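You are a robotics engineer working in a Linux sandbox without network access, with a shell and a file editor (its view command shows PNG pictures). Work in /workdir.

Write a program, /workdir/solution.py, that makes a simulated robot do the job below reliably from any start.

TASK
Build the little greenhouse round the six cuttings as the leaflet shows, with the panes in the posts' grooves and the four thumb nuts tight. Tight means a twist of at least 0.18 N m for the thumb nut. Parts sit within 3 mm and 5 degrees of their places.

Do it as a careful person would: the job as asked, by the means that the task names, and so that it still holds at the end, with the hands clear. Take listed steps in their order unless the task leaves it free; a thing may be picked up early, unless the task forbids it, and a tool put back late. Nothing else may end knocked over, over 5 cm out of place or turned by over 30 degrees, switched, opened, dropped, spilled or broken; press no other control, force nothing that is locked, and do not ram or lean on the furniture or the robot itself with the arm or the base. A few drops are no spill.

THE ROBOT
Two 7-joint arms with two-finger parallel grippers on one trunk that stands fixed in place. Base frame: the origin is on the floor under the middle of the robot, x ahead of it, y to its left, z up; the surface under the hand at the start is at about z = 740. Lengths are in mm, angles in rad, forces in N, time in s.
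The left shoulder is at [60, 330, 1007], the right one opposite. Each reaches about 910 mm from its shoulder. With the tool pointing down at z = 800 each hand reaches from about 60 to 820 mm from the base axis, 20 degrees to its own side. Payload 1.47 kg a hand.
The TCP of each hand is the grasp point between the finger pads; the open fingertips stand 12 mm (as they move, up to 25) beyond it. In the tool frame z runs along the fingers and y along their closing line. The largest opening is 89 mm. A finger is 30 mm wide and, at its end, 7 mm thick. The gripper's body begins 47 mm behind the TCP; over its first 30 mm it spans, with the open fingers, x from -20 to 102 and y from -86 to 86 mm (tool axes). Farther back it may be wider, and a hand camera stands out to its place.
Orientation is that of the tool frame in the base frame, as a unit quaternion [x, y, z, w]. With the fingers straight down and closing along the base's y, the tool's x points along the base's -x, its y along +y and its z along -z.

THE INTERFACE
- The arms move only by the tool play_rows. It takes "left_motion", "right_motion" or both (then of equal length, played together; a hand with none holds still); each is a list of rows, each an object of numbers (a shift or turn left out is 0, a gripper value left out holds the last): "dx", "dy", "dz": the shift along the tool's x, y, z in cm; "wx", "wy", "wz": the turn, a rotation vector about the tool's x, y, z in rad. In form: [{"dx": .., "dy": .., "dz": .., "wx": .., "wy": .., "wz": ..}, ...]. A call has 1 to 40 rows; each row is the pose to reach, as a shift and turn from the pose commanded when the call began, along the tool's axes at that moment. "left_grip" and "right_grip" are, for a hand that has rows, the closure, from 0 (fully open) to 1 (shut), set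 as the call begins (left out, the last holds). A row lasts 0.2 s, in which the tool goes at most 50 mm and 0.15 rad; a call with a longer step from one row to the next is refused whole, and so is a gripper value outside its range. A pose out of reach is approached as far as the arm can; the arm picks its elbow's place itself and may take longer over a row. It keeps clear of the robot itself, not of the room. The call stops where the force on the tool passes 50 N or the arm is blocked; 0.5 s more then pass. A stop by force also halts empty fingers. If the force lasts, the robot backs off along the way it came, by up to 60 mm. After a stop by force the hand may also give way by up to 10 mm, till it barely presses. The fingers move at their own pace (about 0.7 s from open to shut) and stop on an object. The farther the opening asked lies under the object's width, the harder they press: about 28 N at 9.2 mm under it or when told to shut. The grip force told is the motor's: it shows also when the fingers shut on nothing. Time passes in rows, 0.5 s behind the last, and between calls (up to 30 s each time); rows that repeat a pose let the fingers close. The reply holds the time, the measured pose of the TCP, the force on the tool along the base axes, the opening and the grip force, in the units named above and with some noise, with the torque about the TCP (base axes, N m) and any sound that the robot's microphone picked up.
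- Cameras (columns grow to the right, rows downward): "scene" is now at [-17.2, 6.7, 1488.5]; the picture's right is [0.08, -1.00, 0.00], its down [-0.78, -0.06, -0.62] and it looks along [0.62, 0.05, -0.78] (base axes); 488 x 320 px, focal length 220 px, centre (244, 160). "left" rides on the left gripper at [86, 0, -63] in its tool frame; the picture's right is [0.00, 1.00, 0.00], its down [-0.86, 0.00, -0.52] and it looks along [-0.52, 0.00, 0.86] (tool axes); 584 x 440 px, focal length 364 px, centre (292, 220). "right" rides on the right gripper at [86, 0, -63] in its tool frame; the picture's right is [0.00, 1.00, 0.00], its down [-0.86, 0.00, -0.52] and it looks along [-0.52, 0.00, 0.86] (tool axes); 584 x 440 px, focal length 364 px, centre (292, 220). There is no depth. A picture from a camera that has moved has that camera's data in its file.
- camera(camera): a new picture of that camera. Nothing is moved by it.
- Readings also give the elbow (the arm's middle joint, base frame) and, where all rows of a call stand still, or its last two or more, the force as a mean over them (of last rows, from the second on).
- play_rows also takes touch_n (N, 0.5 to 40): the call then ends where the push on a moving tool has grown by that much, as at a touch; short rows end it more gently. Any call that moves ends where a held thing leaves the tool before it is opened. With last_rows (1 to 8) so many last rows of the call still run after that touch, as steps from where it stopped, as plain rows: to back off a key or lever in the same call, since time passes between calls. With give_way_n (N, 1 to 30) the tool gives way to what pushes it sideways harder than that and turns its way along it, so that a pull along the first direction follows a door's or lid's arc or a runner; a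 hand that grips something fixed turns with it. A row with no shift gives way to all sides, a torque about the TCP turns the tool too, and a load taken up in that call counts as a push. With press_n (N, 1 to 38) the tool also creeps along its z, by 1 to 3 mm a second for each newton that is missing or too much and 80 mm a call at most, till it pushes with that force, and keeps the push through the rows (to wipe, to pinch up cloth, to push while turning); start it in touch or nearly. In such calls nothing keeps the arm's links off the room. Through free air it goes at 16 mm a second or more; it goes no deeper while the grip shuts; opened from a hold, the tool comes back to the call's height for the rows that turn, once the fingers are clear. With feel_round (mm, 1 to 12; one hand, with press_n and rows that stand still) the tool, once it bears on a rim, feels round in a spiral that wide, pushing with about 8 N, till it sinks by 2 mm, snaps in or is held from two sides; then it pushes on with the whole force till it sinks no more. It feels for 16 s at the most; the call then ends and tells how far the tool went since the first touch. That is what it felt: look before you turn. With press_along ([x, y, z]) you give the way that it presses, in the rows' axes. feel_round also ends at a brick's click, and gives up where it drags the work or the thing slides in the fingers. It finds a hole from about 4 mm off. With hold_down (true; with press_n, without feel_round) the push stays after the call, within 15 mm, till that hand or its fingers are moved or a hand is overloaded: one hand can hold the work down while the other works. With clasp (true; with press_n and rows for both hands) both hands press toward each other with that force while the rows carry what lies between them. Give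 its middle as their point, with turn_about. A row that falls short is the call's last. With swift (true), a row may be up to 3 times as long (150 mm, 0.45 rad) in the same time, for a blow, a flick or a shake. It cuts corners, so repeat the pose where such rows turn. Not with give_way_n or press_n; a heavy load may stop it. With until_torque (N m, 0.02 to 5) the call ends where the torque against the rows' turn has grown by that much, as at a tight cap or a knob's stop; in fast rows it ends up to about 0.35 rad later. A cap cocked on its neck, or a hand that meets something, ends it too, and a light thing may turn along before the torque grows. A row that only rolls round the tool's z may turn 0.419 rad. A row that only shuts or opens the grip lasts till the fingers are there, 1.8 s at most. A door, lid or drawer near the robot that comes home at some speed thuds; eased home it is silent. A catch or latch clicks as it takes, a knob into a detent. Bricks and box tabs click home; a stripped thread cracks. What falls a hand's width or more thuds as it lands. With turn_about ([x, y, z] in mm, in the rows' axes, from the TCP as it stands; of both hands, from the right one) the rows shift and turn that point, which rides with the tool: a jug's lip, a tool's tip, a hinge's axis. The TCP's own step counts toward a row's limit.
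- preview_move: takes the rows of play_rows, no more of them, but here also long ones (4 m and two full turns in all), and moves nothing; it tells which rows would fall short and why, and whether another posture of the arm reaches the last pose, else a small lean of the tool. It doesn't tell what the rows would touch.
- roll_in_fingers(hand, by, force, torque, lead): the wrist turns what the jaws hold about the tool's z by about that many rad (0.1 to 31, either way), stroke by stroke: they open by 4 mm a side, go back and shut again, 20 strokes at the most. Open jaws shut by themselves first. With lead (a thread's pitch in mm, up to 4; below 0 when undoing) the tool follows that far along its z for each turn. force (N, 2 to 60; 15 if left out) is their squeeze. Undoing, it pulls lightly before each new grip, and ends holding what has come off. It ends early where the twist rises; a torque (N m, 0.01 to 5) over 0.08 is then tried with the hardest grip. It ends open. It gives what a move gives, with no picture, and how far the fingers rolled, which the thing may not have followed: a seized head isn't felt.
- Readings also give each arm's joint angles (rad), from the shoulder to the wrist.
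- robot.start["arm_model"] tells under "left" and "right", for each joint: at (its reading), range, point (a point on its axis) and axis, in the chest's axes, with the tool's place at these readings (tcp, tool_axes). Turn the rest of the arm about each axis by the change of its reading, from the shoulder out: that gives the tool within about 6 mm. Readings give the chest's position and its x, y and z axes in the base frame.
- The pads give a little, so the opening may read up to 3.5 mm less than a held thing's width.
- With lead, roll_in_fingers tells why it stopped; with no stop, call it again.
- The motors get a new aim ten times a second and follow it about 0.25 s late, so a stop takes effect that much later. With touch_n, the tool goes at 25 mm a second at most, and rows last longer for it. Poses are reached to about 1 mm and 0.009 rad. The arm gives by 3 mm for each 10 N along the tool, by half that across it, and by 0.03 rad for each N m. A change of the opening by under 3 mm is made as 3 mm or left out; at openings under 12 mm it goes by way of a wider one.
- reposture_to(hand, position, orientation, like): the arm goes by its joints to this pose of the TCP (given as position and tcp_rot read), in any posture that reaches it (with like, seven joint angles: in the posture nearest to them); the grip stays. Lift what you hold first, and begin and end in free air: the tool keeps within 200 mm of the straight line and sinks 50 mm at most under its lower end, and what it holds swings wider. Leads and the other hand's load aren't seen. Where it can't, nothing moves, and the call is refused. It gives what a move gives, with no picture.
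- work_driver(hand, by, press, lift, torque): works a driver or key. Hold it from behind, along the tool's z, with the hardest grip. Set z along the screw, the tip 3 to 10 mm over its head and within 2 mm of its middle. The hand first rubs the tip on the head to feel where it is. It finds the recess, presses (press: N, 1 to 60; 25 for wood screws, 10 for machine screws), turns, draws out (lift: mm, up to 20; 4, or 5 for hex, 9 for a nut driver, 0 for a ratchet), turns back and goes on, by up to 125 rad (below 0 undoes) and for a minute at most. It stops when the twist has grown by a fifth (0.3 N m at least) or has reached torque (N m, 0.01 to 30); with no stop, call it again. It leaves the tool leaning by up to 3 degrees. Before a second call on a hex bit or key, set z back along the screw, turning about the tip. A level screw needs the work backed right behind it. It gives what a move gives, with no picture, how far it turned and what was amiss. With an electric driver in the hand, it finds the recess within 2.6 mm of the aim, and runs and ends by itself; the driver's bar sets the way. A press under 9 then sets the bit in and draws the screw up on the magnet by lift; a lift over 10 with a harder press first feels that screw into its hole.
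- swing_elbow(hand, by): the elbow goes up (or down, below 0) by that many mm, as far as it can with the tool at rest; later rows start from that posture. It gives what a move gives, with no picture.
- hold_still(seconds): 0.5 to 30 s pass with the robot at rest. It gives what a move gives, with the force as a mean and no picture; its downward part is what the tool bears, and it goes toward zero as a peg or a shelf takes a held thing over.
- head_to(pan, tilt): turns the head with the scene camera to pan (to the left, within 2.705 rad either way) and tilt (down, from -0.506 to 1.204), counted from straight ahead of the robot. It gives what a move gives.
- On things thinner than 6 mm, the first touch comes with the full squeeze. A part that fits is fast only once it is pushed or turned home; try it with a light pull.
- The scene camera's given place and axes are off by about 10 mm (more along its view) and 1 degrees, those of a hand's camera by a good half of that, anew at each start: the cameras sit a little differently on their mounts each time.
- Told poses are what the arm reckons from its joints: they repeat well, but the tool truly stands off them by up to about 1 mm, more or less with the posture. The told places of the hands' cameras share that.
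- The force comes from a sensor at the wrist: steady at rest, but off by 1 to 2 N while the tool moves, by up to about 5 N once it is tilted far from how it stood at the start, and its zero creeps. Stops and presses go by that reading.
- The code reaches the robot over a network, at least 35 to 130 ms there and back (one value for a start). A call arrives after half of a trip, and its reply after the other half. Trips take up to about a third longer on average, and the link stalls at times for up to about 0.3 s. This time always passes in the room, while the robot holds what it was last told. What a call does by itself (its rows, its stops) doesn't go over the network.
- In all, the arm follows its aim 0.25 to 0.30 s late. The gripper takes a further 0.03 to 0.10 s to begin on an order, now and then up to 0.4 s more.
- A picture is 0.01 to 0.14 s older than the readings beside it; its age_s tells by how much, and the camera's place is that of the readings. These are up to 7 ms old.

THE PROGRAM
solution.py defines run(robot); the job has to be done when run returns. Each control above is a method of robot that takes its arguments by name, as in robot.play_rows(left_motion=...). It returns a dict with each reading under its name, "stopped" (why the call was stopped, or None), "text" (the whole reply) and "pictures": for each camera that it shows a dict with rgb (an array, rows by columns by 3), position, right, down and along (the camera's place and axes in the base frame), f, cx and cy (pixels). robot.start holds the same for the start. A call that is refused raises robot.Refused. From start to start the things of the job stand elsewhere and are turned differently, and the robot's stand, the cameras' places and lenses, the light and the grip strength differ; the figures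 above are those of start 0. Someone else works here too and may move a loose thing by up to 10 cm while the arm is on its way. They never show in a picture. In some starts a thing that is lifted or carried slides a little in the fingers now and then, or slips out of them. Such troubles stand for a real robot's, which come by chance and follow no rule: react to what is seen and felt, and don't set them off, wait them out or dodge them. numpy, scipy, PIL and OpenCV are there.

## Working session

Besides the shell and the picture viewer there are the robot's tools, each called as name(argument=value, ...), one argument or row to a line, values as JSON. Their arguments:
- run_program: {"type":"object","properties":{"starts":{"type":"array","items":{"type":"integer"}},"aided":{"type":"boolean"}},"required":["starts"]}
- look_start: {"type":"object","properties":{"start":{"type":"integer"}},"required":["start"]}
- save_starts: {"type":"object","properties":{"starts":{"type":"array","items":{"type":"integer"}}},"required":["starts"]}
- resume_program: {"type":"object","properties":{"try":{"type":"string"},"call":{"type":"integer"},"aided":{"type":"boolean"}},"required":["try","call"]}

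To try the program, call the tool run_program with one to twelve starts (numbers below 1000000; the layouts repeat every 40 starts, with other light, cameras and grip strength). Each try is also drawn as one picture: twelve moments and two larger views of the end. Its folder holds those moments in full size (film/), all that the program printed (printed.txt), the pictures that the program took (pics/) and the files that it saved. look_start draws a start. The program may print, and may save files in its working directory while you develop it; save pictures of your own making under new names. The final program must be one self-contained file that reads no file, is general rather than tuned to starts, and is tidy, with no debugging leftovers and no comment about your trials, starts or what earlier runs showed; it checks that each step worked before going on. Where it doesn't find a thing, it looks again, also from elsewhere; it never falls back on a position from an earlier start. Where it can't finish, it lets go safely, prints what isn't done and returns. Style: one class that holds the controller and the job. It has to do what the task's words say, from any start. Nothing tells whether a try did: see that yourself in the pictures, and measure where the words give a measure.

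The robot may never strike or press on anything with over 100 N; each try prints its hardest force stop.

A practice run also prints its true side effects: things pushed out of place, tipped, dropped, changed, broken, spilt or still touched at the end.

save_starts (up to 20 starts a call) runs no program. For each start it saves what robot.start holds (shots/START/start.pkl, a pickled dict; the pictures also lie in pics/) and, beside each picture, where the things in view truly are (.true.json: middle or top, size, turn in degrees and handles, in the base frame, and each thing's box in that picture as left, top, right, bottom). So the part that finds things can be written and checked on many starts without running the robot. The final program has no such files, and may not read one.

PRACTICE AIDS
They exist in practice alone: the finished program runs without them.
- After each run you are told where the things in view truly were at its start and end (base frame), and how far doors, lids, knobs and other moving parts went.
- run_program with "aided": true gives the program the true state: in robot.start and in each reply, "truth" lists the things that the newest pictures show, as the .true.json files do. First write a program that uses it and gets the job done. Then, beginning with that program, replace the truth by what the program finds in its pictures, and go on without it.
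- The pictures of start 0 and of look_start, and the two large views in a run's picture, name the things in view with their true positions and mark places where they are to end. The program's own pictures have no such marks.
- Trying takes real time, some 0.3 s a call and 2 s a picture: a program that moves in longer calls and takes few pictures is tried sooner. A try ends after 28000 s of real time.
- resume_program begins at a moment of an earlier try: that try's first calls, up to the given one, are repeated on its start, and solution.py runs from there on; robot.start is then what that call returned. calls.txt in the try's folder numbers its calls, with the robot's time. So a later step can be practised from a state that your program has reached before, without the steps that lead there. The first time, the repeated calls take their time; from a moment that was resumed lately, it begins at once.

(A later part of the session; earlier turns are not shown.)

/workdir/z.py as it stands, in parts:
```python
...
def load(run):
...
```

```bash
cd /workdir && awk '$1>=784 && $1<=790' runs/045_start255/joints.txt; grep -n "^78[5-9] \|^790 " runs/045_start255/calls.txt; awk '$1>=586 && $1<=590' runs/045_start254/joints.txt; awk '$1>=275 && $1<=543' runs/045_start249/log.txt | grep -vE " base | off |route|grip |enter|touched|press|measure" | cut -c1-150 | head -50; grep -n "REST_POSTURE =" src/*.py; python3 - <<'E'
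import pickle
s=pickle.load(open('runs/045_start255/end.pkl','rb')); print(s['now']['text'][:1500])
E
```

```text
785 left [ 331.  501. 1081.] [-22. -31.  -8. 126.  -4.  85. -29.] [ -40.  297. 1286.]
786 right [396. 372. 828.] [ 65.  68.  25.  54. -93.  70.  20.] [ 160.  -57. 1071.]
788 right [378. 368. 796.] [ 67.  70.  25.  55. -94.  70.  24.] [ 155.  -53. 1062.]
789 right [379. 368. 797.] [ 67.  70.  25.  55. -94.  70.  24.] [ 155.  -53. 1062.]
790 right [378. 368. 796.] [ 67.  70.  25.  55. -94.  70.  24.] [ 155.  -53. 1062.]
785:785 1389.5 s play_rows
786:786 1395.6 s play_rows
787:787 1395.7 s camera
788:788 1397.2 s play_rows
789:789 1398.1 s play_rows
790:790 1398.9 s play_rows
587 right [ 331. -500. 1080.] [-50. -32.  13. 127.   7.  85. -39.] [  -3. -238. 1283.]
588 left [314. 109. 934.] [ 45. -38.   5. 162. -23.  40. -81.] [ -41.  424. 1271.]
589 left [ 304. -185.  824.] [  55.   29.   24.  113.  -75.   55. -125.] [ 147.  167. 1241.]
590 left [319. 206. 970.] [ 33. -54.  -2. 163. -12.  55. -72.] [-112.  445. 1221.]
275 477s DROP post [39.97 222.19 27.65] 0.00
275 477s SETBACK a post was dropped
282 490s TRUE [([657.0, 189.0, 809.0], 1.0, 0)]
293 511s  standing post 0.63 True
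293 511s  add post False [-37.11 216.73 1.06] 0.02 err [-0.2 -0.2 0.] yaw -2 tilt 0/0
293 511s  standing post 0.63 True
293 511s  add post False [-37.11 216.73 1.06] 0.02 err [-0.2 -0.2 0.] yaw 88 tilt 0/0
293 511s  standing post 0.63 True
293 511s  add post False [-37.11 216.73 1.06] 0.02 err [-0.2 -0.2 0.] yaw 178 tilt 0/0
293 511s  standing post 0.63 True
293 511s  add post False [-37.11 216.73 1.06] 0.02 err [-0.2 -0.2 0.] yaw -92 tilt 0/0
304 534s  study post 5 [44.66 202.69 56.98] 0.18 0.25
315 558s  study post 5 [85.21 65.37 38.45] 0.22 0.28
332 585s  unwind left [14.09 -39.02 -32.09 126.28 -19.31 88.01 -11.17]
349 604s  standing post 0.35 True
349 604s  standing post 0.32 True
349 604s  standing post 0.26 True
361 631s  study post 5 [81.75 42.59 94.87] 0.19 0.28
361 631s move post left seat lean 0 0.84 0.00 [-35.95 278.89 1.07] 0.10 [-74.43 103.42 18.06]
368 646s  shut 23.90 [-0.03 -0.46 0.81] [0.2, -0.6, -0.4]
384 673s  confirm post 0.80 [-0.28 -1.15 -0.5] [-0.89 -0.16 0.12] err [-0.7 -0.5 0.2] yaw 0 tilt 1/0
384 673s move post left seat lean 0 0.86 0.00 [-37.11 218.41 -0.66] 0.24 [-75.2 -102.85 16.36]
391 682s  shut 23.90 [-1.01 -0.32 0.48] [-0.2, -0.8, -0.1]
412 721s  confirm post 0.76 [0.62 -0.31 -0.19] [0.11 -0.19 -0.05] err [0.2 0.4 0.2] yaw 1 tilt 0/0
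412 721s move post left seat lean 5 0.92 0.00 [-35.33 341.39 -0.39] 0.16 [75.76 102.44 16.48]
419 731s  shut 23.90 [0.37 0.24 0.85] [-0.2, -0.3, -0.4]
437 765s  confirm post 0.76 [1.04 0.59 0.31] [0.13 -0.92 -0.54] err [-0.7 -0.2 -0.1] yaw 0 tilt 1/0
454 785s  unwind left [-2.58 -33.92 -21.6 126.62 -11.57 85.31 -19.88]
473 818s  unwind right [-66.29 -34.89 24.18 126.62 13.58 85.89 -47.1]
484 836s  study post 5 [73.08 430.32 43.1] 0.23 0.28
484 836s SETBACK a post was not found
485 844s  unwind left [23.09 -42.8 -36.61 125.59 -23.78 90.81 -6.02]
526 909s  unwind right [-62.68 -33.92 21.77 126.39 11.97 85.77 -45.49]
537 928s  study post 5 [74.09 159.74 29.86] 0.68 0.48
537 928s  add post True [100.15 202.31 24.31] 83.26 err [1. 0.1 0.2] yaw -0 tilt 83/83
537 928s SETBACK no hand can take the next part
538 944s  unwind left [21.89 -41.71 -36.33 125.31 -22.98 90.41 -7.22]
543 953s SETBACK no hand can take the next part
src/a_geo.py:159:REST_POSTURE = np.radians([-30, -32, 0, 127, 0, 84, -32]).tolist()
clock: 1416.7
left_position: [331.4, 501.6, 1080.4]
left_tcp_rot: [1.0, -0.005, -0.003, 0.003]
left_wrist_force: [1.3, -0.5, 0.4]
left_wrist_torque: [0.05, 0.21, -0.02]
left_grip_width: 88.9
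left_grip_force: 0.0
left_joint angles: [-0.384, -0.534, -0.133, 2.203, -0.066, 1.475, -0.501]
left_elbow: [-39.1, 297.9, 1285.8]
right_position: [378.6, 368.3, 796.5]
right_tcp_rot: [0.567, 0.651, 0.373, 0.339]
right_wrist_force: [0.2, -0.4, -0.5]
right_wrist_torque: [0.02, 0.04, 0.15]
right_grip_width: 25.0
right_grip_force: 0.0
right_joint angles: [1.166, 1.223, 0.428, 0.967, -1.635, 1.227, 0.415]
right_elbow: [155.1, -52.9, 1062.2]
right hand out of reach, approached as far as the arm can: row 1 (row 1: the arm would meet the other arm; short by 44.0 mm and 0.087 rad)
right joints allow a turn about the tool's z of: [2.618, -3.316]
chest position: [0.2, 0.0, 1006.8]
chest axes: [[1.0, 0.0, 0.0], [0.0, 1.0, 0.0], [0.0, 0.0, 1.0]]
head pan, tilt: [0.0, 0.85]
```

View /workdir/runs/045_start255/film.png

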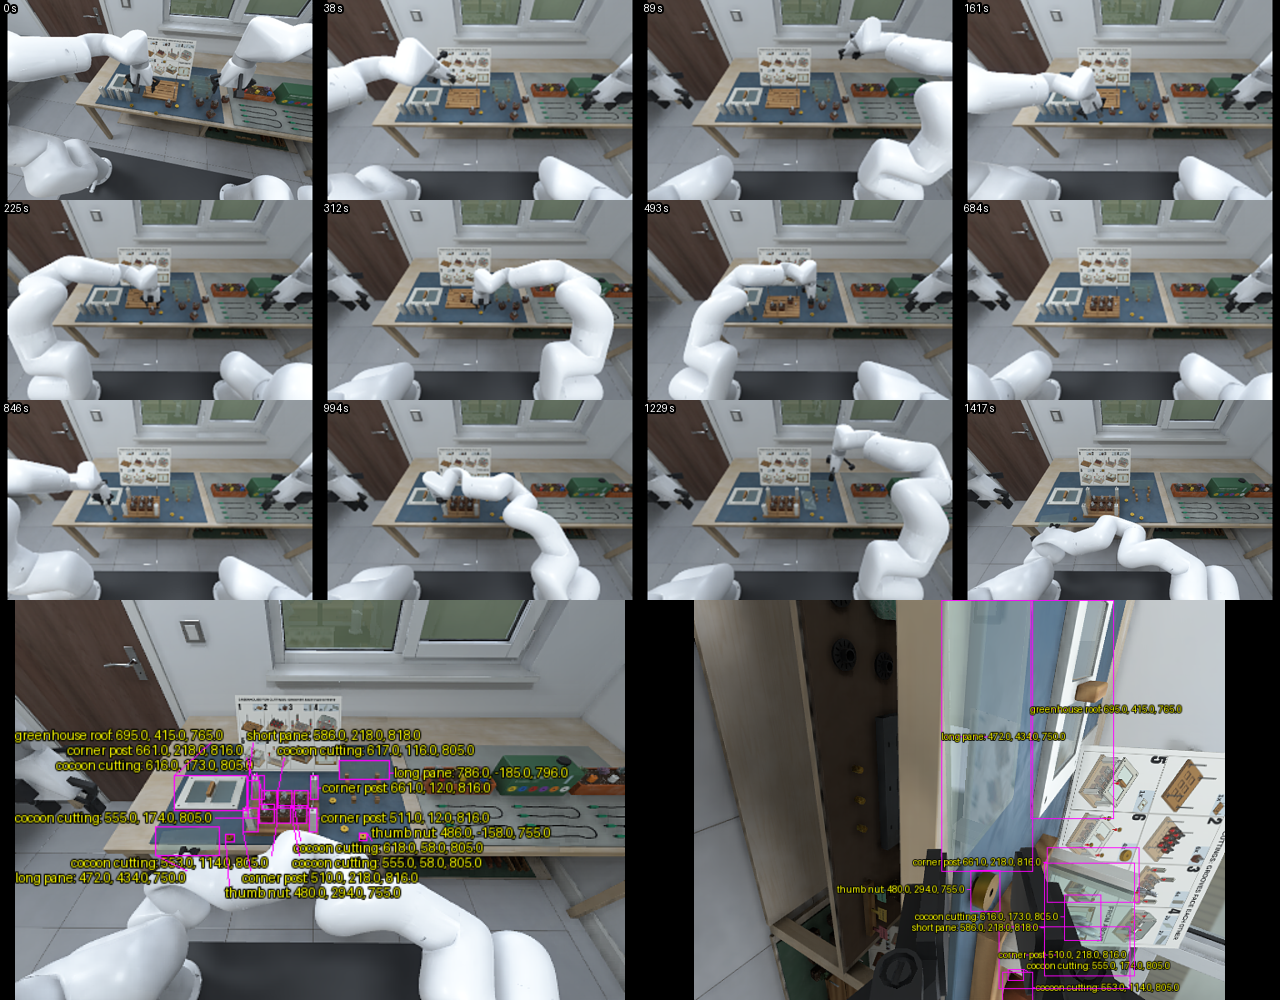

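```bash
cd /workdir && grep -n "^def \|^[A-Z_]* =" src/c_sight.py | tr '\n' ';'; echo; awk '/^def find_edges/,/^def fit\(/' src/c_sight.py; awk '/^def standing/,/^def survey_board/' src/c_sight.py | head -40; awk '/^def segments|^def lines|^def straight/,0' src/c_sight.py | head -150
```

```text
4:def make_view(picture, mount, balance=1.0):;14:def slopes(image):;18:def project(view, points):;25:def in_frame(view, pixels, border=3):;29:def sample(image, pixels):;34:def facing(eye, edges, T):;47:def find_edges(view, edges, T, blockers, reach):;74:def fit(views, edges, T, slack, blockers, reaches_px=(8, 5, 3, 2), prior=None):;106:def fit_seated(views, sort, goal, blockers):;113:def sits(off):;118:def fit_held(view, sort, in_hand, slack):;129:def pane_end(tool, sort, in_hand):;136:def fit_pane_end(view, sort, in_hand):;152:def chroma(image):;158:def white_balance(views, base):;169:def plan_view(view, image, corner, size, pitch):;177:def clear_mask(view, boxes=solid()):;188:def match_top(views, edges, z, low, high, turns, pitch):;212:def peaks(score, count, radius):;223:def top_guesses(views, edges, low, high, turns, pitch, count):;232:def colour_mask(view, colour):;244:def colour_map(views, colour, corner, size, pitch, known=solid()):;254:def colour_guesses(views, sort, low, high, known, floors=(0,)):;267:def evidence(views, sort, known):;273:def coverage(signs, turns, places):;285:def likeness(signs, T):;291:def tumble_guesses(signs, sort, place, random):;313:def fit_tumbled(views, sort, place, known, blockers, random):;322:def edge_field(view):;329:def edginess(views, points, ways):;341:def segments(view):;349:def space_lines(views, low, high, known, count):;376:def fallen_guesses(views, sort, low, high, known):;394:def fit_fallen(views, sort, place, known, blockers):;404:def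 spot_base(view):;416:def solve_mount(views, sightings):;443:def seeing(views, point, count=5):;450:def fit_part(views, sort, T, blockers, upright):;456:def standing(views, sort, low, high, known, blockers):;473:def survey_board(views, base):;
def find_edges(view, edges, T, blockers, reach):
    """For the edge samples in sight: where the picture has edges within reach px across them."""
    eye = view.pose[:3, 3]
    points, along, out, shown = facing(eye, edges, T)
    pixels, depth = project(view, points)
    shown &= in_frame(view, pixels) & (depth > 25)
    shown[shown] = ~hidden(eye, points[shown], joined(blockers, view.fingers), 1.2)
    if not shown.any():
        return None
    points, pixels = points[shown], pixels[shown]
    along, out = (unit(project(view, points + 0.1 * way[shown])[0] - pixels) for way in (along, out))
    across = along[:, ::-1] * (-1, 1)
    across[dot(across, out) < 0] *= -1
    offsets = np.arange(-reach - 0.5, reach + 0.6, 0.5)
    grid = pixels[:, None] + across[:, None] * offsets[:, None]
    gx, gy = (sum(sample(g, grid + k * along[:, None]) for k in (-1, 0, 1)) / 3 for g in view.slopes)
    rise, drift = (gx * way[:, None, :1] + gy * way[:, None, 1:] for way in (across, along))
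    steep = norm(rise, axis=2)
    fits = (edges[shown, 13:] == 0) | (rise.sum(2) < 0) | (rise[..., 0] < rise[..., 1] - 0.1 * steep)
    fits &= (steep > 2.0) & (steep > 1.5 * norm(drift, axis=2))
    a, b, c = steep[:, :-2], steep[:, 1:-1], steep[:, 2:]
    where = offsets[1:-1] + 0.25 * (a - c) / np.minimum(a - 2 * b + c, -1e-6)
    return SimpleNamespace(view=view, local=carry(inv(T), points), across=across, shown=shown,
                           found=dot(pixels, across)[:, None] + where,
                           strength=(fits[:, 1:-1] & (b > a) & (b >= c)) * b / (b + 5.0))


def fit(views, edges, T, slack, blockers, reaches_px=(8, 5, 3, 2), prior=None):
def standing(views, sort, low, high, known, blockers):
    """Poses and support of all between low and high that looks like that sort of part standing upright."""
    count = len(sort.seats) + 4
    if sort is POT or sort is NUT:
        guesses = []
        for place in colour_guesses(views, sort, low, high, known):
            near, turns = seeing(views, place), range(0, 90, 6) if sort is POT else [0]
            guesses += [T for T in top_guesses(near, sort.signs, place[:2] - 45, place[:2] + 45, turns, 1.0, 2)
                        if norm(T[:2, 3] - place[:2]) < 20]
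    elif sort is POST:
        guesses = [T @ rot('z', turn) for T in top_guesses(views, sort.signs, low, high, range(0, 90, 8), 1.0, count)
                   for turn in range(0, 360, 90)]
    else:
        guesses = top_guesses(views, sort.signs, low, high, range(0, 180, 2), 2.0, count)
    return sorted((fit_part(views, sort, T, blockers, True) for T in guesses), key=lambda found: -found[1])


def survey_board(views, base):
def segments(view):
    """The rays to both ends of each straight edge in the picture."""
    found = cv2.createLineSegmentDetector().detect(np.clip(view.image.mean(2), 0, 255).astype(np.uint8))[0]
    ends = np.zeros((0, 2, 2)) if found is None else found.reshape(-1, 2, 2)
    ends = ends[norm(ends[:, 1] - ends[:, 0], axis=1) > 24]
    return unit(np.dstack([(ends - view.centre) / view.f, np.ones((len(ends), 2))]) @ view.pose[:3, :3].T)


def space_lines(views, low, high, known, count):
    """The ends of the clearest straight edges in space between low and high that belong to nothing known."""
    for view in views:
        view.field, view.rays = edge_field(view), segments(view)
    lines, scores, chosen = [np.zeros((0, 2, 3))], [[]], []
    for a, b in itertools.permutations(views, 2):
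        eye, other = a.pose[:3, 3], b.pose[:3, 3]
        planes = unit(np.cross(b.rays[:, 0], b.rays[:, 1]))
        depths = (planes @ (other - eye))[:, None] / (np.einsum('iek,jk->ije', a.rays, planes) + 1e-9)
        ends = eye + depths[..., None] * a.rays[:, None]
        sight = unit(ends.mean(2) - other)
        between = dot(np.cross(b.rays[:, 0], sight), np.cross(sight, b.rays[:, 1])) > 0
        ends = ends[between & ((ends > [*low, TABLE_Z - 3]) & (ends < [*high, BOARD_Z + 220])).all((2, 3))]
        lengths = norm(ends[:, 1] - ends[:, 0], axis=1)
        if len(ends):
            points = np.linspace(ends[:, 0], ends[:, 1], 7, axis=1)
            lines.append(ends)
            scores.append((edginess(views, points, (ends[:, 1:] - ends[:, :1]) / 100) - 0.25) * np.minimum(lengths, 90))
    lines, scores = np.concatenate(lines), np.concatenate(scores)
    for k in np.argsort(-scores)[:1500]:
        dots = solid(*[block(0, 0, z, z, x, y) for x, y, z in np.linspace(*lines[k], 5)])
        if (len(chosen) < count and scores[k] > 0 and (gaps(dots, known, 5) > 3).sum() > 1
                and all(norm(np.cross(lines[k] - a, unit(b - a)), axis=1).max() > 6 for a, b in chosen)):
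            chosen.append(lines[k])
    return chosen


def fallen_guesses(views, sort, low, high, known):
    """Poses of a part between low and high, turned any way, in which its edges run along those in the pictures."""
    turns, guesses = np.array([rot('x', angle) for angle in range(0, 360, 3)]), []
    for a, b in space_lines(views, low, high, known, 12):
        line = step((a + b) / 2, Rotation.align_vectors([b - a], [(1, 0, 0)])[0].as_rotvec())
        poses = np.concatenate([line @ rot('z', way) @ at(x=slide) @ turns @ inv(spine) for way in (0, 180)
                                for spine, half in sort.spines
                                for slide in np.arange(-half - 3, half + 4, 5) if abs(slide) + norm(b - a) / 2 < half + 9]
                               + [np.zeros((0, 4, 4))])
        poses = poses[bottoms(poses, sort.solid) > TABLE_Z - 6] if len(poses) else poses
        if len(poses):
            axes = poses[:, :3, :3].transpose(0, 2, 1)
            scores = edginess(seeing(views, (a + b) / 2), sort.wire[:, :3] @ axes + poses[:, None, :3, 3], sort.wire[:, 3:6] @ axes)
            free = (k for k in np.argsort(-scores)[:40] if gap(moved(poses[k], sort.solid), known) > -6)
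            guesses += [(scores[k], poses[k]) for k in itertools.islice(free, 1) if scores[k] > 0.25]
    return sorted(guesses, key=lambda guess: -guess[0])


def fit_fallen(views, sort, place, known, blockers):
    """The pose of a straight-edged part near the place that may lie any way, and how well it shows."""
    fits = [(at(*place), 0, 0)]
    for score, T in fallen_guesses(views, sort, place[:2] - 130, place[:2] + 130, known)[:5]:
        for turn in range(0, 360, 90 if sort is POST else 360):
            pose, support = fit(views, sort.fallen, righted(sort, T) @ rot('z', turn), (4, 4, 4, 5, 5, 5), blockers)
            fits += [(pose, support, score)] * bool(gap(moved(pose, sort.solid), known) > -5.5)
    return max(fits, key=lambda found: found[1] + found[2])


def spot_base(view):
    """Rough places of the base in the scene picture: wooden oblongs with the blue board round them."""
    corner, pitch = np.array([300.0, -600.0, BOARD_Z + 12]), 4.0
    warm = plan_view(view, sum(chroma(view.image)), corner, (175, 300), pitch)
    wood, blue = (np.clip(0.5 + 8 * (way * (warm - np.median(warm)) - 0.12), 0, 1) for way in (1, -1))
    inner, outer = (62, 48), (82, 68)
    share = np.prod(inner) / np.prod(outer)
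    border = (cv2.blur(blue, outer) - share * cv2.blur(blue, inner)) / (1 - share)
    return [at(corner[0] + i * pitch, corner[1] + j * pitch, BOARD_Z)
            for i, j in peaks(cv2.blur(wood, inner) * border - 0.12, 2, 50)]


def solve_mount(views, sightings):
    """The camera's offset on its mount, from several sightings of the base and from the open fingers.

    Also gives the base's pose and how well the sightings agree, in mm.
    """
    marks = np.array([(x, y, z) for x, y in CORNERS for z in (BASE_TOP, 80)])
    tips = np.array([(0, OPEN / 2, 8), (0, -OPEN / 2, 8)])
    in_camera = [carry(inv(view.pose) @ T, marks) for view, T in zip(views, sightings)]
    first = levelled(sightings[0], BOARD_Z)
    slack = np.array([7, 7, 7, 0.012, 0.012, 0.012, 100, 100, 0.7, 0.002, 0.002, 1])

    def misses(x, tips_seen):
        mount, places = step(x[:3], x[3:6]), carry(first @ step(x[6:9], x[9:]), marks)
        rows = [np.ravel(carry(view.told @ mount, q) - places) / 1.5 for view, q in zip(views, in_camera)]
        if tips_seen is not None:
            rows.append(np.ravel(carry(LENS @ mount, tips_seen) - tips) / 0.05)
        return np.concatenate([x / slack] + rows)

    best = least_squares(misses, np.zeros(12), x_scale=slack, loss='soft_l1', args=(None,))
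    lens = LENS @ step(best.x[:3], best.x[3:6])
    from_tool = [SimpleNamespace(**{**vars(view), 'pose': lens, 'fingers': solid()}) for view in views]
    T, support = fit(from_tool, FINGER_EDGES, at(), (1, 1, 1, 0.3, 0.3, 0.3), solid(), (8, 6, 3, 2))
    if support > 0.5:
        best = least_squares(misses, best.x, x_scale=slack, args=(carry(inv(lens) @ T, tips),))
    return step(best.x[:3], best.x[3:6]), first @ step(best.x[6:9], best.x[9:]), 1.5 * best.fun[12:].std()


def seeing(views, point, count=5):
    """The nearest views that have the point in clear sight."""
    def clear(view):
        return in_frame(view, project(view, point)[0], 20) and not hidden(view.pose[:3, 3], point[None], view.fingers, 6)[0]
    return sorted(filter(clear, views), key=lambda view: norm(view.pose[:3, 3] - point))[:count]


def fit_part(views, sort, T, blockers, upright):
    """Fits a part that stands on the board, or one that may lie any way."""
    slack = (6, 6, 0.7, 0.3, 0.3, 10) if upright else (6, 6, 6, 15, 15, 15)
    return fit(seeing(views, carry(T, sort.top / 2 * UP)), sort.signs, T, slack, blockers, (5, 3, 2))


def standing(views, sort, low, high, known, blockers):
    """Poses and support of all between low and high that looks like that sort of part standing upright."""
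    count = len(sort.seats) + 4
    if sort is POT or sort is NUT:
        guesses = []
        for place in colour_guesses(views, sort, low, high, known):
            near, turns = seeing(views, place), range(0, 90, 6) if sort is POT else [0]
            guesses += [T for T in top_guesses(near, sort.signs, place[:2] - 45, place[:2] + 45, turns, 1.0, 2)
                        if norm(T[:2, 3] - place[:2]) < 20]
    elif sort is POST:
        guesses = [T @ rot('z', turn) for T in top_guesses(views, sort.signs, low, high, range(0, 90, 8), 1.0, count)
                   for turn in range(0, 360, 90)]
    else:
        guesses = top_guesses(views, sort.signs, low, high, range(0, 180, 2), 2.0, count)
    return sorted((fit_part(views, sort, T, blockers, True) for T in guesses), key=lambda found: -found[1])


def survey_board(views, base):
    """The board's lowest and highest corner, and the solid that the leaflet behind the base takes up."""
    pitch, corner = 4.0, base[:3, 3] - (400, 700, 0)
    share = colour_map(views, 'board', corner, (200, 350), pitch)
    blue = cv2.morphologyEx((share > 0.5).astype(np.uint8), cv2.MORPH_OPEN, np.ones((5, 5)))
    labels = cv2.connectedComponents(blue, connectivity=4)[1]
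    board = labels == np.bincount(labels[50:150, 100:250].ravel())[1:].argmax() + 1
    rows, columns = (np.nonzero(board.sum(axis) > 15)[0] for axis in (1, 0))
    low, high = (corner[:2] + pitch * np.array([rows[k], columns[k]]) for k in (0, -1))
    foot = 125 + np.argmax(share[127:, 150:200].mean(1) < 0.4)
    strip = np.nonzero(board[foot + 5:foot + 12].mean(0) > 0.5)[0]
    right, left = strip[strip < 175].max(initial=100), strip[strip > 175].min(initial=250)
    leaning = at(corner[0] + pitch * foot, corner[1], BOARD_Z) @ rot('y', LEAFLET_LEAN)
    low[0] = fit(views, brink_edges(), at(low[0], base[1, 3], BOARD_Z), (4, 0.01, 0.3, 0.01, 0.01, 0.3), solid())[0][0, 3]
    return low, high, moved(leaning, solid((-2, 150, pitch * right, pitch * left, -20, LEAFLET_HEIGHT)))
```

```bash
cd /workdir && cat t11.py t12.py; ls runs/045_start249/study* runs/045_start252/study*; awk '$1>=731' runs/045_start252/log.txt | grep -E "study|standing|add" | cut -c1-150
```

```text
from z import *
import sys
ims=[]
for pat in sys.argv[1:]:
  run,n=pat.split(':')
  for s in studies(run):
    if s.file.endswith('study%s.pkl'%n):
        for w in s.views[:5]: ims.append(label(crop(w,project(w,s.place)[0],(160,140),1),s.tag))
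sheet(ims,5)
from z import *
import sys,time
ims=[]
def known_of(s):
    d=s.file.rsplit('/',1)[0]; n=int(s.file.split('study')[1][:-4]); rec=None
    with open(d+'/views.pkl','rb') as f:
        while True:
            try: r=pickle.load(f)
            except EOFError: break
            if r['n']<=n: rec=r
    return joined(moved(rec['base'],BASE.solid),*[moved(T,KIND[k].solid) for k,T,_ in rec['parts'] if not(k==s.sort.name and norm((T[:3,3]-s.place)[:2])<60 and '033' in d)])
for pat in sys.argv[1:]:
  run,n=pat.split(':')
  for s in studies(run):
    if s.file.endswith('study%s.pkl'%n):
        t=time.time(); kn=known_of(s)
        G=fallen_guesses(s.views,s.sort,s.place[:2]-170,s.place[:2]+170,kn); print(s.tag,'%.1fs'%(time.time()-t))
        F=[]
        for sc,T in G[:6]:
            T,sup=fit(s.views,s.sort.fallen,T,(4,4,4,5,5,5),s.blockers); F.append((sup,T)); print('  %.2f %.2f'%(sc,sup),truth_of(s,T))
        T=max(F,key=lambda f:f[0])[1]
        for w in s.views[:5]: ims.append(label(crop(w,project(w,carry(T,(0,0,47)))[0],(150,120),1,[(s.sort.fallen,T)]),s.tag))
sheet(ims,5)
runs/045_start249/study062.pkl
runs/045_start249/study075.pkl
runs/045_start249/study293.pkl
runs/045_start249/study304.pkl
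runs/045_start249/study315.pkl
runs/045_start249/study361.pkl
runs/045_start249/study484.pkl
runs/045_start249/study537.pkl
runs/045_start252/study065.pkl
runs/045_start252/study077.pkl
runs/045_start252/study112.pkl
runs/045_start252/study140.pkl
runs/045_start252/study168.pkl
runs/045_start252/study179.pkl
runs/045_start252/study398.pkl
runs/045_start252/study536.pkl
runs/045_start252/study547.pkl
runs/045_start252/study617.pkl
runs/045_start252/study628.pkl
runs/045_start252/study664.pkl
runs/045_start252/study675.pkl
runs/045_start252/study748.pkl
runs/045_start252/study759.pkl
runs/045_start252/study770.pkl
runs/045_start252/study781.pkl
runs/045_start252/study826.pkl
runs/045_start252/study837.pkl
runs/045_start252/study884.pkl
runs/045_start252/study897.pkl
runs/045_start252/study908.pkl
runs/045_start252/study959.pkl
runs/045_start252/study970.pkl
runs/045_start252/study982.pkl
759 1338s  study long pane 5 [224.95 -295.11 28.51] 0 0
770 1361s  study long pane 5 [304.17 -415.06 33.66] 0.29 0.35
781 1385s  study long pane 5 [174.19 -392.72 91.12] 0.29 0.37
826 1451s  study long pane 5 [225.13 -294.46 28.29] 0 0
837 1477s  study long pane 5 [307.93 446.72 43.87] 0.22 0.36
884 1553s  study long pane 5 [224.92 -294.62 29.07] 0.19 0.34
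897 1584s  study long pane 5 [-102.2 -422.36 31.8] 0.27 0.39
908 1610s  study long pane 5 [295.66 446.62 43.72] 0.22 0.36
959 1692s  study long pane 5 [225.6 -294.72 27.97] 0 0
970 1718s  study long pane 5 [225.43 -443.79 43.42] 0.51 0.39
970 1718s  add long pane False [230.52 -643.9 59.84] 89.52 err far
982 1746s  study long pane 5 [308.54 444.53 47.32] 0.22 0.34
```

```bash
cd /workdir && python3 t11.py 45:748 45:759 45:293 45:304 45:537 2>&1 | tail -3; sed -n 1,60p z.py
```

```text
    return _nx.concatenate(arrs, 0, dtype=dtype, casting=casting)
           ~~~~~~~~~~~~~~~^^^^^^^^^^^^^^^^^^^^^^^^^^^^^^^^^^^^^^^
ValueError: need at least one array to concatenate
import sys,glob,cv2,numpy as np,pickle,json
from types import SimpleNamespace
import gh
from gh import *
KIND={k.name:k for k in STEPS}
def rundir(run):
    a,b=(run.split(':')+[''])[:2]; return glob.glob('/workdir/runs/%03d_*%s'%(int(a),b))[0]
def load(run):
    d=rundir(run); V=[]
    with open(d+'/views.pkl','rb') as f:
        while True:
            try: V.append(pickle.load(f))
            except EOFError: break
    P=sorted(p for p in glob.glob(d+'/pics/*.png') if 'scene' not in p and not p.split('/')[-1].startswith('000'))[-len(V):]
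    for v,p in zip(V,P): v['file']=p
    return {v['n']:v for v in V}
def view_of(v):
    rgb=cv2.imread(v['file'])[:,:,::-1]; j=json.load(open(v['file'][:-3]+'json'))
    j=dict(j); j['rgb']=rgb
    for a,b in (('focal','f'),):
        if a in j: j[b]=j[a]
    w=make_view(j,at(),v.get('balance',1)); w.pose=v['pose']; w.tool=v['tool']; w.fingers=moved(w.tool,fingers(v['w'])); w.raw=rgb; w.rec=v
    return w
def crop(w,centre,half,zoom,items=(),pts=()):
    cx,cy=np.round(centre).astype(int); hx,hy=half
    im=cv2.warpAffine(np.ascontiguousarray(w.raw),np.array([[zoom,0,(hx-cx+0.5)*zoom-0.5],[0,zoom,(hy-cy+0.5)*zoom-0.5]],float),(2*hx*zoom,2*hy*zoom),flags=cv2.INTER_CUBIC)
    allp=[(p,(0,255,0)) for p in pts]
    for edges,T in items:
        P,_,_,s=facing(w.pose[:3,3],edges,T); allp+=[(p,(255,0,0)) for p in P[s]]
    for p,c in allp:
        u=(project(w,np.array(p,float))[0]-[cx-hx,cy-hy]+0.5)*zoom-0.5
        if abs(u).max()<3000: cv2.circle(im,tuple(np.round(u*16).astype(int).tolist()),20,c,-1,cv2.LINE_AA,4)
    return im
def sheet(ims,c=4,name='a'):
    ims=list(ims)
    while len(ims)%c and len(ims)>c: ims.append(0*ims[0])
    cv2.imwrite('/workdir/v/%s.png'%name,np.vstack([np.hstack(ims[i:i+c]) for i in range(0,len(ims),c)])[:,:,::-1])
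def studies(pat):
    for f in sorted(glob.glob('/workdir/runs/%s/study*.pkl'%pat)):
        name,place,views,truth,blockers=pickle.load(open(f,'rb'))
        for w in views:
            w.image=w.image.astype(np.float32); w.slopes=slopes(w.image); w.raw=np.clip(w.image,0,255).astype('u1')
        yield SimpleNamespace(file=f,tag=f.split('start')[1].replace('/study',':')[:-4],sort=KIND[name],place=place,views=views,truth=truth,blockers=blockers)
def truth_of(s,T):
    c=carry(T,[0,0,{'cutting':42,'roof':16}.get(s.sort.name,s.sort.top/2)]); near=[t for t in s.truth if s.sort.name in t['name'] and norm(c-t['centre'])<40]
    return '%s t%d/%d'%(np.round(c-near[0]['centre'],1),tilt_of(T),near[0]['tilt']) if near else 't%d z%d'%(tilt_of(T),c[2])
def label(im,t):
    cv2.putText(im,t,(2,12),0,.42,(255,255,0),1,cv2.LINE_AA); return im
```

View /workdir/v/a.png

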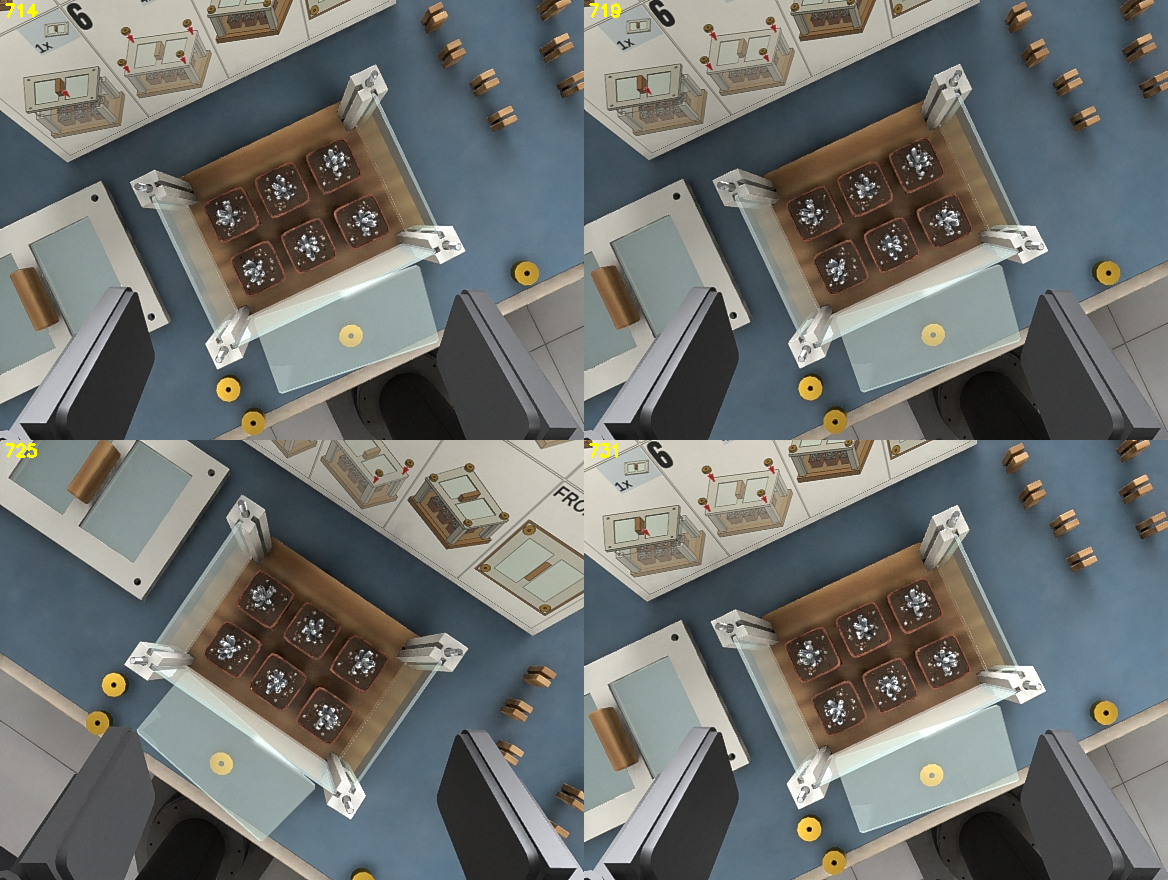

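```bash
cd /workdir && python3 t11.py '045*:748' '045*:759' '045*:293' '045*:304' '045*:537' 2>&1 | tail -3
```

```text
(no output)
```

View /workdir/v/a.png

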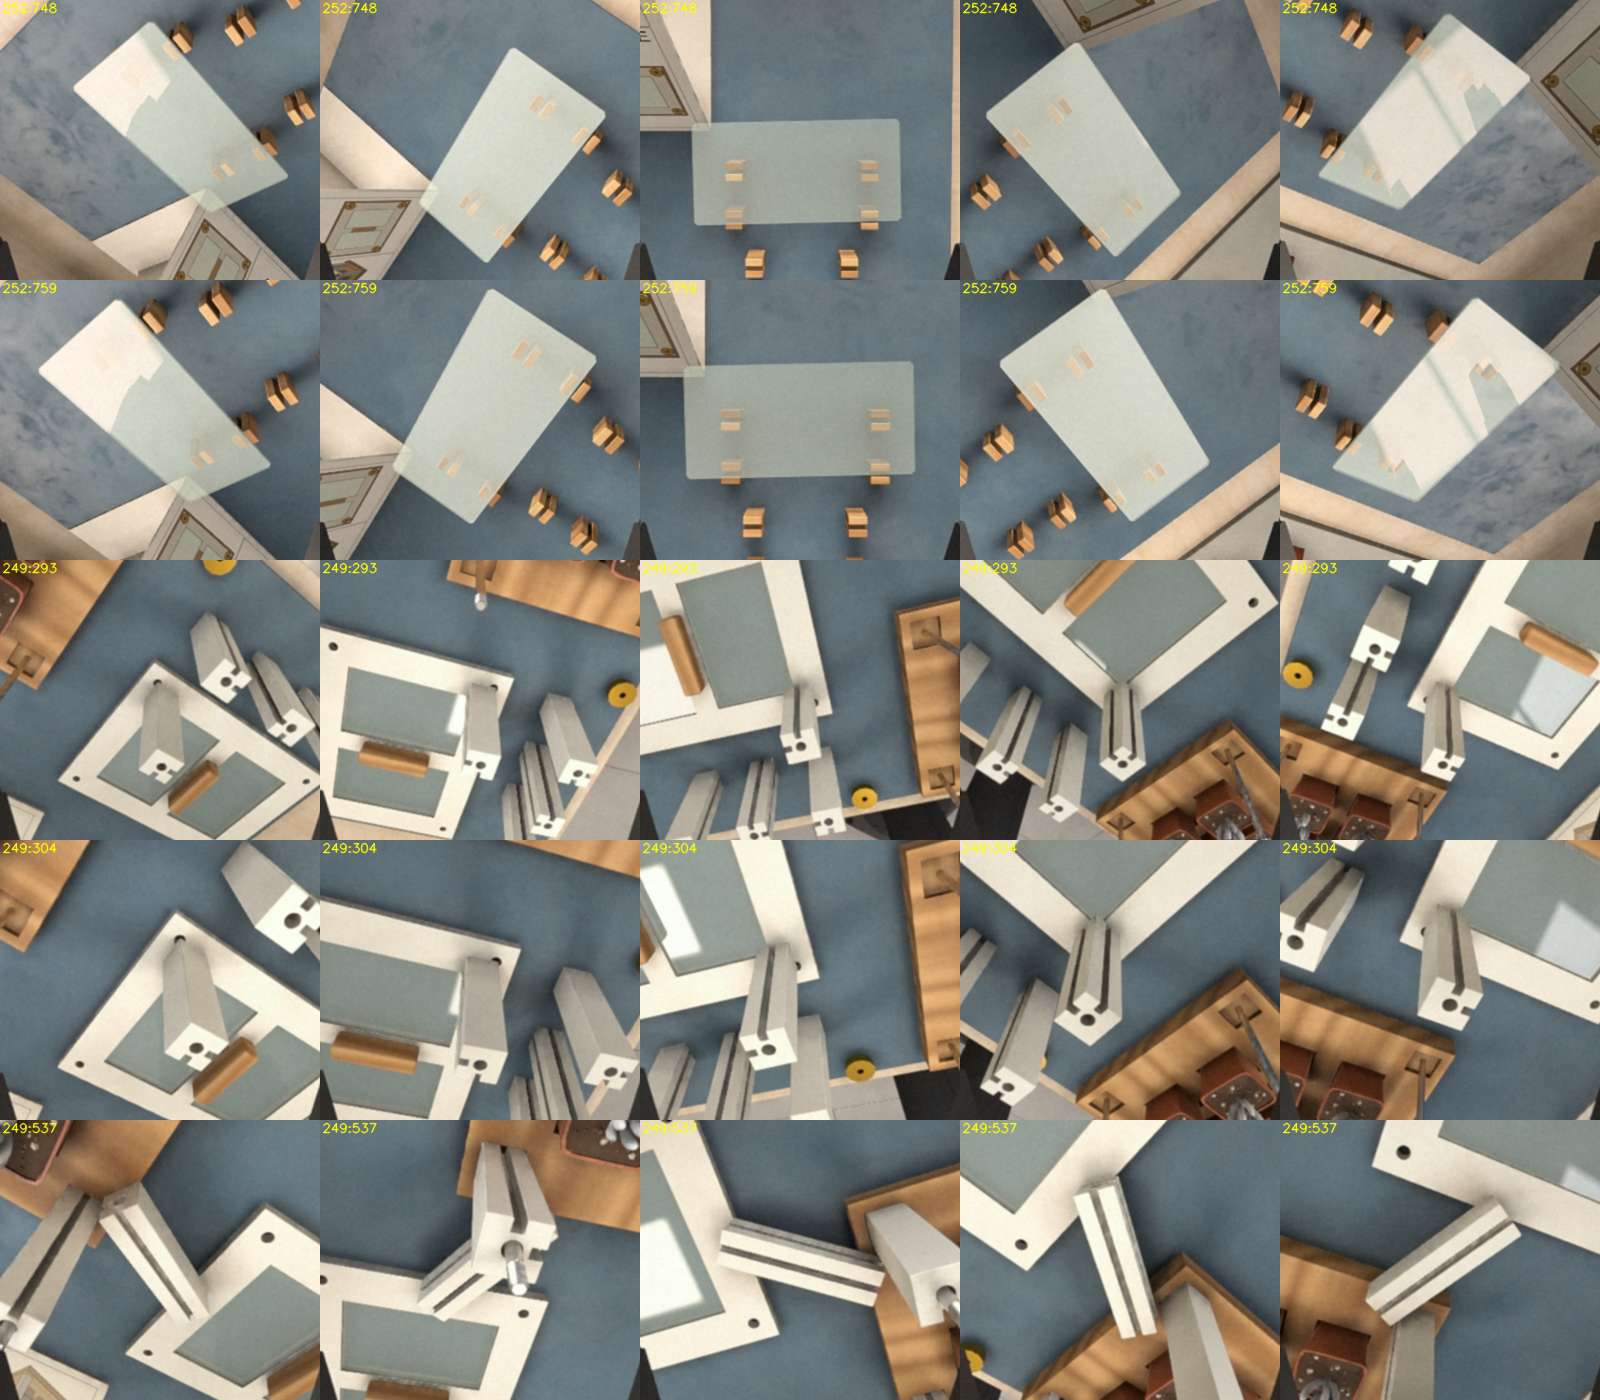

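```bash
cd /workdir && grep -n "def shrunk" -A6 src/a_geo.py; awk '/^def match_top/,/^def colour_mask/' src/c_sight.py; sed -n 150,162p src/a_geo.py; sed -n 225,248p src/a_geo.py
```

```text
135:def shrunk(boxes, by):
136-    return np.concatenate([boxes[:, :4], np.maximum(boxes[:, 4:] - by, 0)], 1)
137-
138-
139-def hidden(eye, points, boxes, swell):
140-    """Which points lie behind the swollen boxes as seen from the eye."""
141-    start = np.einsum('mki,mi->mk', boxes[:, 1:4], eye - boxes[:, 0])
def match_top(views, edges, z, low, high, turns, pitch):
    """How well the level edges fit at each turn and each place between low and high."""
    size = np.ceil((np.array(high) - low) / pitch)
    corner = np.array([*low, z])
    field, cover = 0, 0
    for view in views:
        gx, gy = slopes(plan_view(view, view.image, corner, size, pitch))
        seen = cv2.erode(plan_view(view, clear_mask(view), corner, size, pitch), np.ones((5, 5))) > 0.99
        field = field + seen * ((gy + 1j * gx) ** 2).sum(2) / ((gx ** 2 + gy ** 2).sum(2) + 60)
        cover = cover + seen
    field = field / np.maximum(cover, min(len(views), 2))
    field = [cv2.GaussianBlur(part.astype(np.float32), (0, 0), 0.8) for part in (field.real, field.imag)]
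    points, along = edges[:, 0] + 1j * edges[:, 1], edges[:, 3] + 1j * edges[:, 4]
    half = int(abs(points).max() / pitch) + 2
    scores = []
    for turn in np.exp(1j * np.radians(turns)):
        kernel = np.zeros((2 * half + 1,) * 2, complex)
        cells = np.round(points * turn / pitch)
        np.add.at(kernel, (cells.real.astype(int) + half, cells.imag.astype(int) + half), -(along * turn) ** 2)
        scores.append(sum(cv2.filter2D(f, -1, k / len(points), borderType=cv2.BORDER_CONSTANT)
                          for f, k in zip(field, (kernel.real, kernel.imag))))
    return np.array(scores)


def peaks(score, count, radius):
    """The highest cells of a map that lie at least radius cells apart."""
    score = score.astype(np.float32)
    for _ in range(count):
        i, j = np.unravel_index(score.argmax(), score.shape)
        if score[i, j] <= 0:
            return
        yield i, j
        cv2.circle(score, (int(j), int(i)), int(radius), 0, -1)


def top_guesses(views, edges, low, high, turns, pitch, count):
    """Upright poses on the board at which the outlines of the part's upward faces show best."""
    level = edges[(edges[:, 8] == 1) & (edges[:, 5] == 0)]
    scores = sum(match_top(views, level[level[:, 2] == z], BOARD_Z + z, low, high, turns, pitch)
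                 * np.mean(level[:, 2] == z) for z in np.unique(level[:, 2]))
    return [at(low[0] + i * pitch, low[1] + j * pitch, BOARD_Z) @ rot('z', turns[scores[:, i, j].argmax()])
            for i, j in peaks(scores.max(0), count, 20 / pitch)]


def colour_mask(view, colour):

SIDES = {'left': 1, 'right': -1}
SHOULDERS = {hand: np.array([60.0, 330.0 * side, 1007.0]) for hand, side in SIDES.items()}
UPPER_ARM, FOREARM, FOREARM_KINK = 297.7, 351.2, np.radians(12.75)
WRIST_OFFSET, WRIST_TO_TCP = 76.0, 247.0
OPEN = 88.7
DOWN = np.diag([1.0, -1.0, -1.0, 1.0])       # fingers down, with the hand's camera on the far side
SLANT = 31.15
LENS = at(86.2, 0, -63.3) @ rot('y', -SLANT) @ rot('z', 90)       # a hand's camera in the tool's frame
REST_POSTURE = np.radians([-30, -32, 0, 127, 0, 84, -32]).tolist()
NADIR = rot('z', -90) @ DOWN                 # a camera that looks down, with the far side on top


        headings.append(near + wrap(heading - near))
    angle = np.hypot(np.degrees(norm(swings[1] - swings[0])), headings[1] - headings[0])
    count = max(1, int(np.ceil(max(apart(A, B) / stride, angle / turn))))
    return np.array([step(A[:3, 3] * (1 - t) + B[:3, 3] * t, swings[0] * (1 - t) + swings[1] * t)
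                     @ rot('z', headings[0] * (1 - t) + headings[1] * t) @ DOWN
                     for t in np.arange(1, count + 1) / count])


def raised(hand, T, height, lean, inward=0.0, aside=0.0):
    """The pose raised to a height, and leant or drawn in as far as the arm needs to reach it."""
    toward = unit((SHOULDERS[hand] - T[:3, 3]) * (1, 1, 0))
    across = np.cross(UP, toward)
    T = at(*(inward * toward + aside * across + max(0, height - T[2, 3]) * UP)) @ T
    for _ in range(12):
        if arm_state(hand, T)[0][0] < 8:
            T = (about(T[:3, 3], step((0, 0, 0), 0.04 * across)) if lean else at(*(8 * toward))) @ T
    return T


def bottoms(poses, boxes):
    """The height of the solid's lowest point in each pose."""
    boxes = moved(poses, boxes)
    return (boxes[:, 0, 2] - extents(boxes)[:, 2]).reshape(len(poses), -1).min(1)
```

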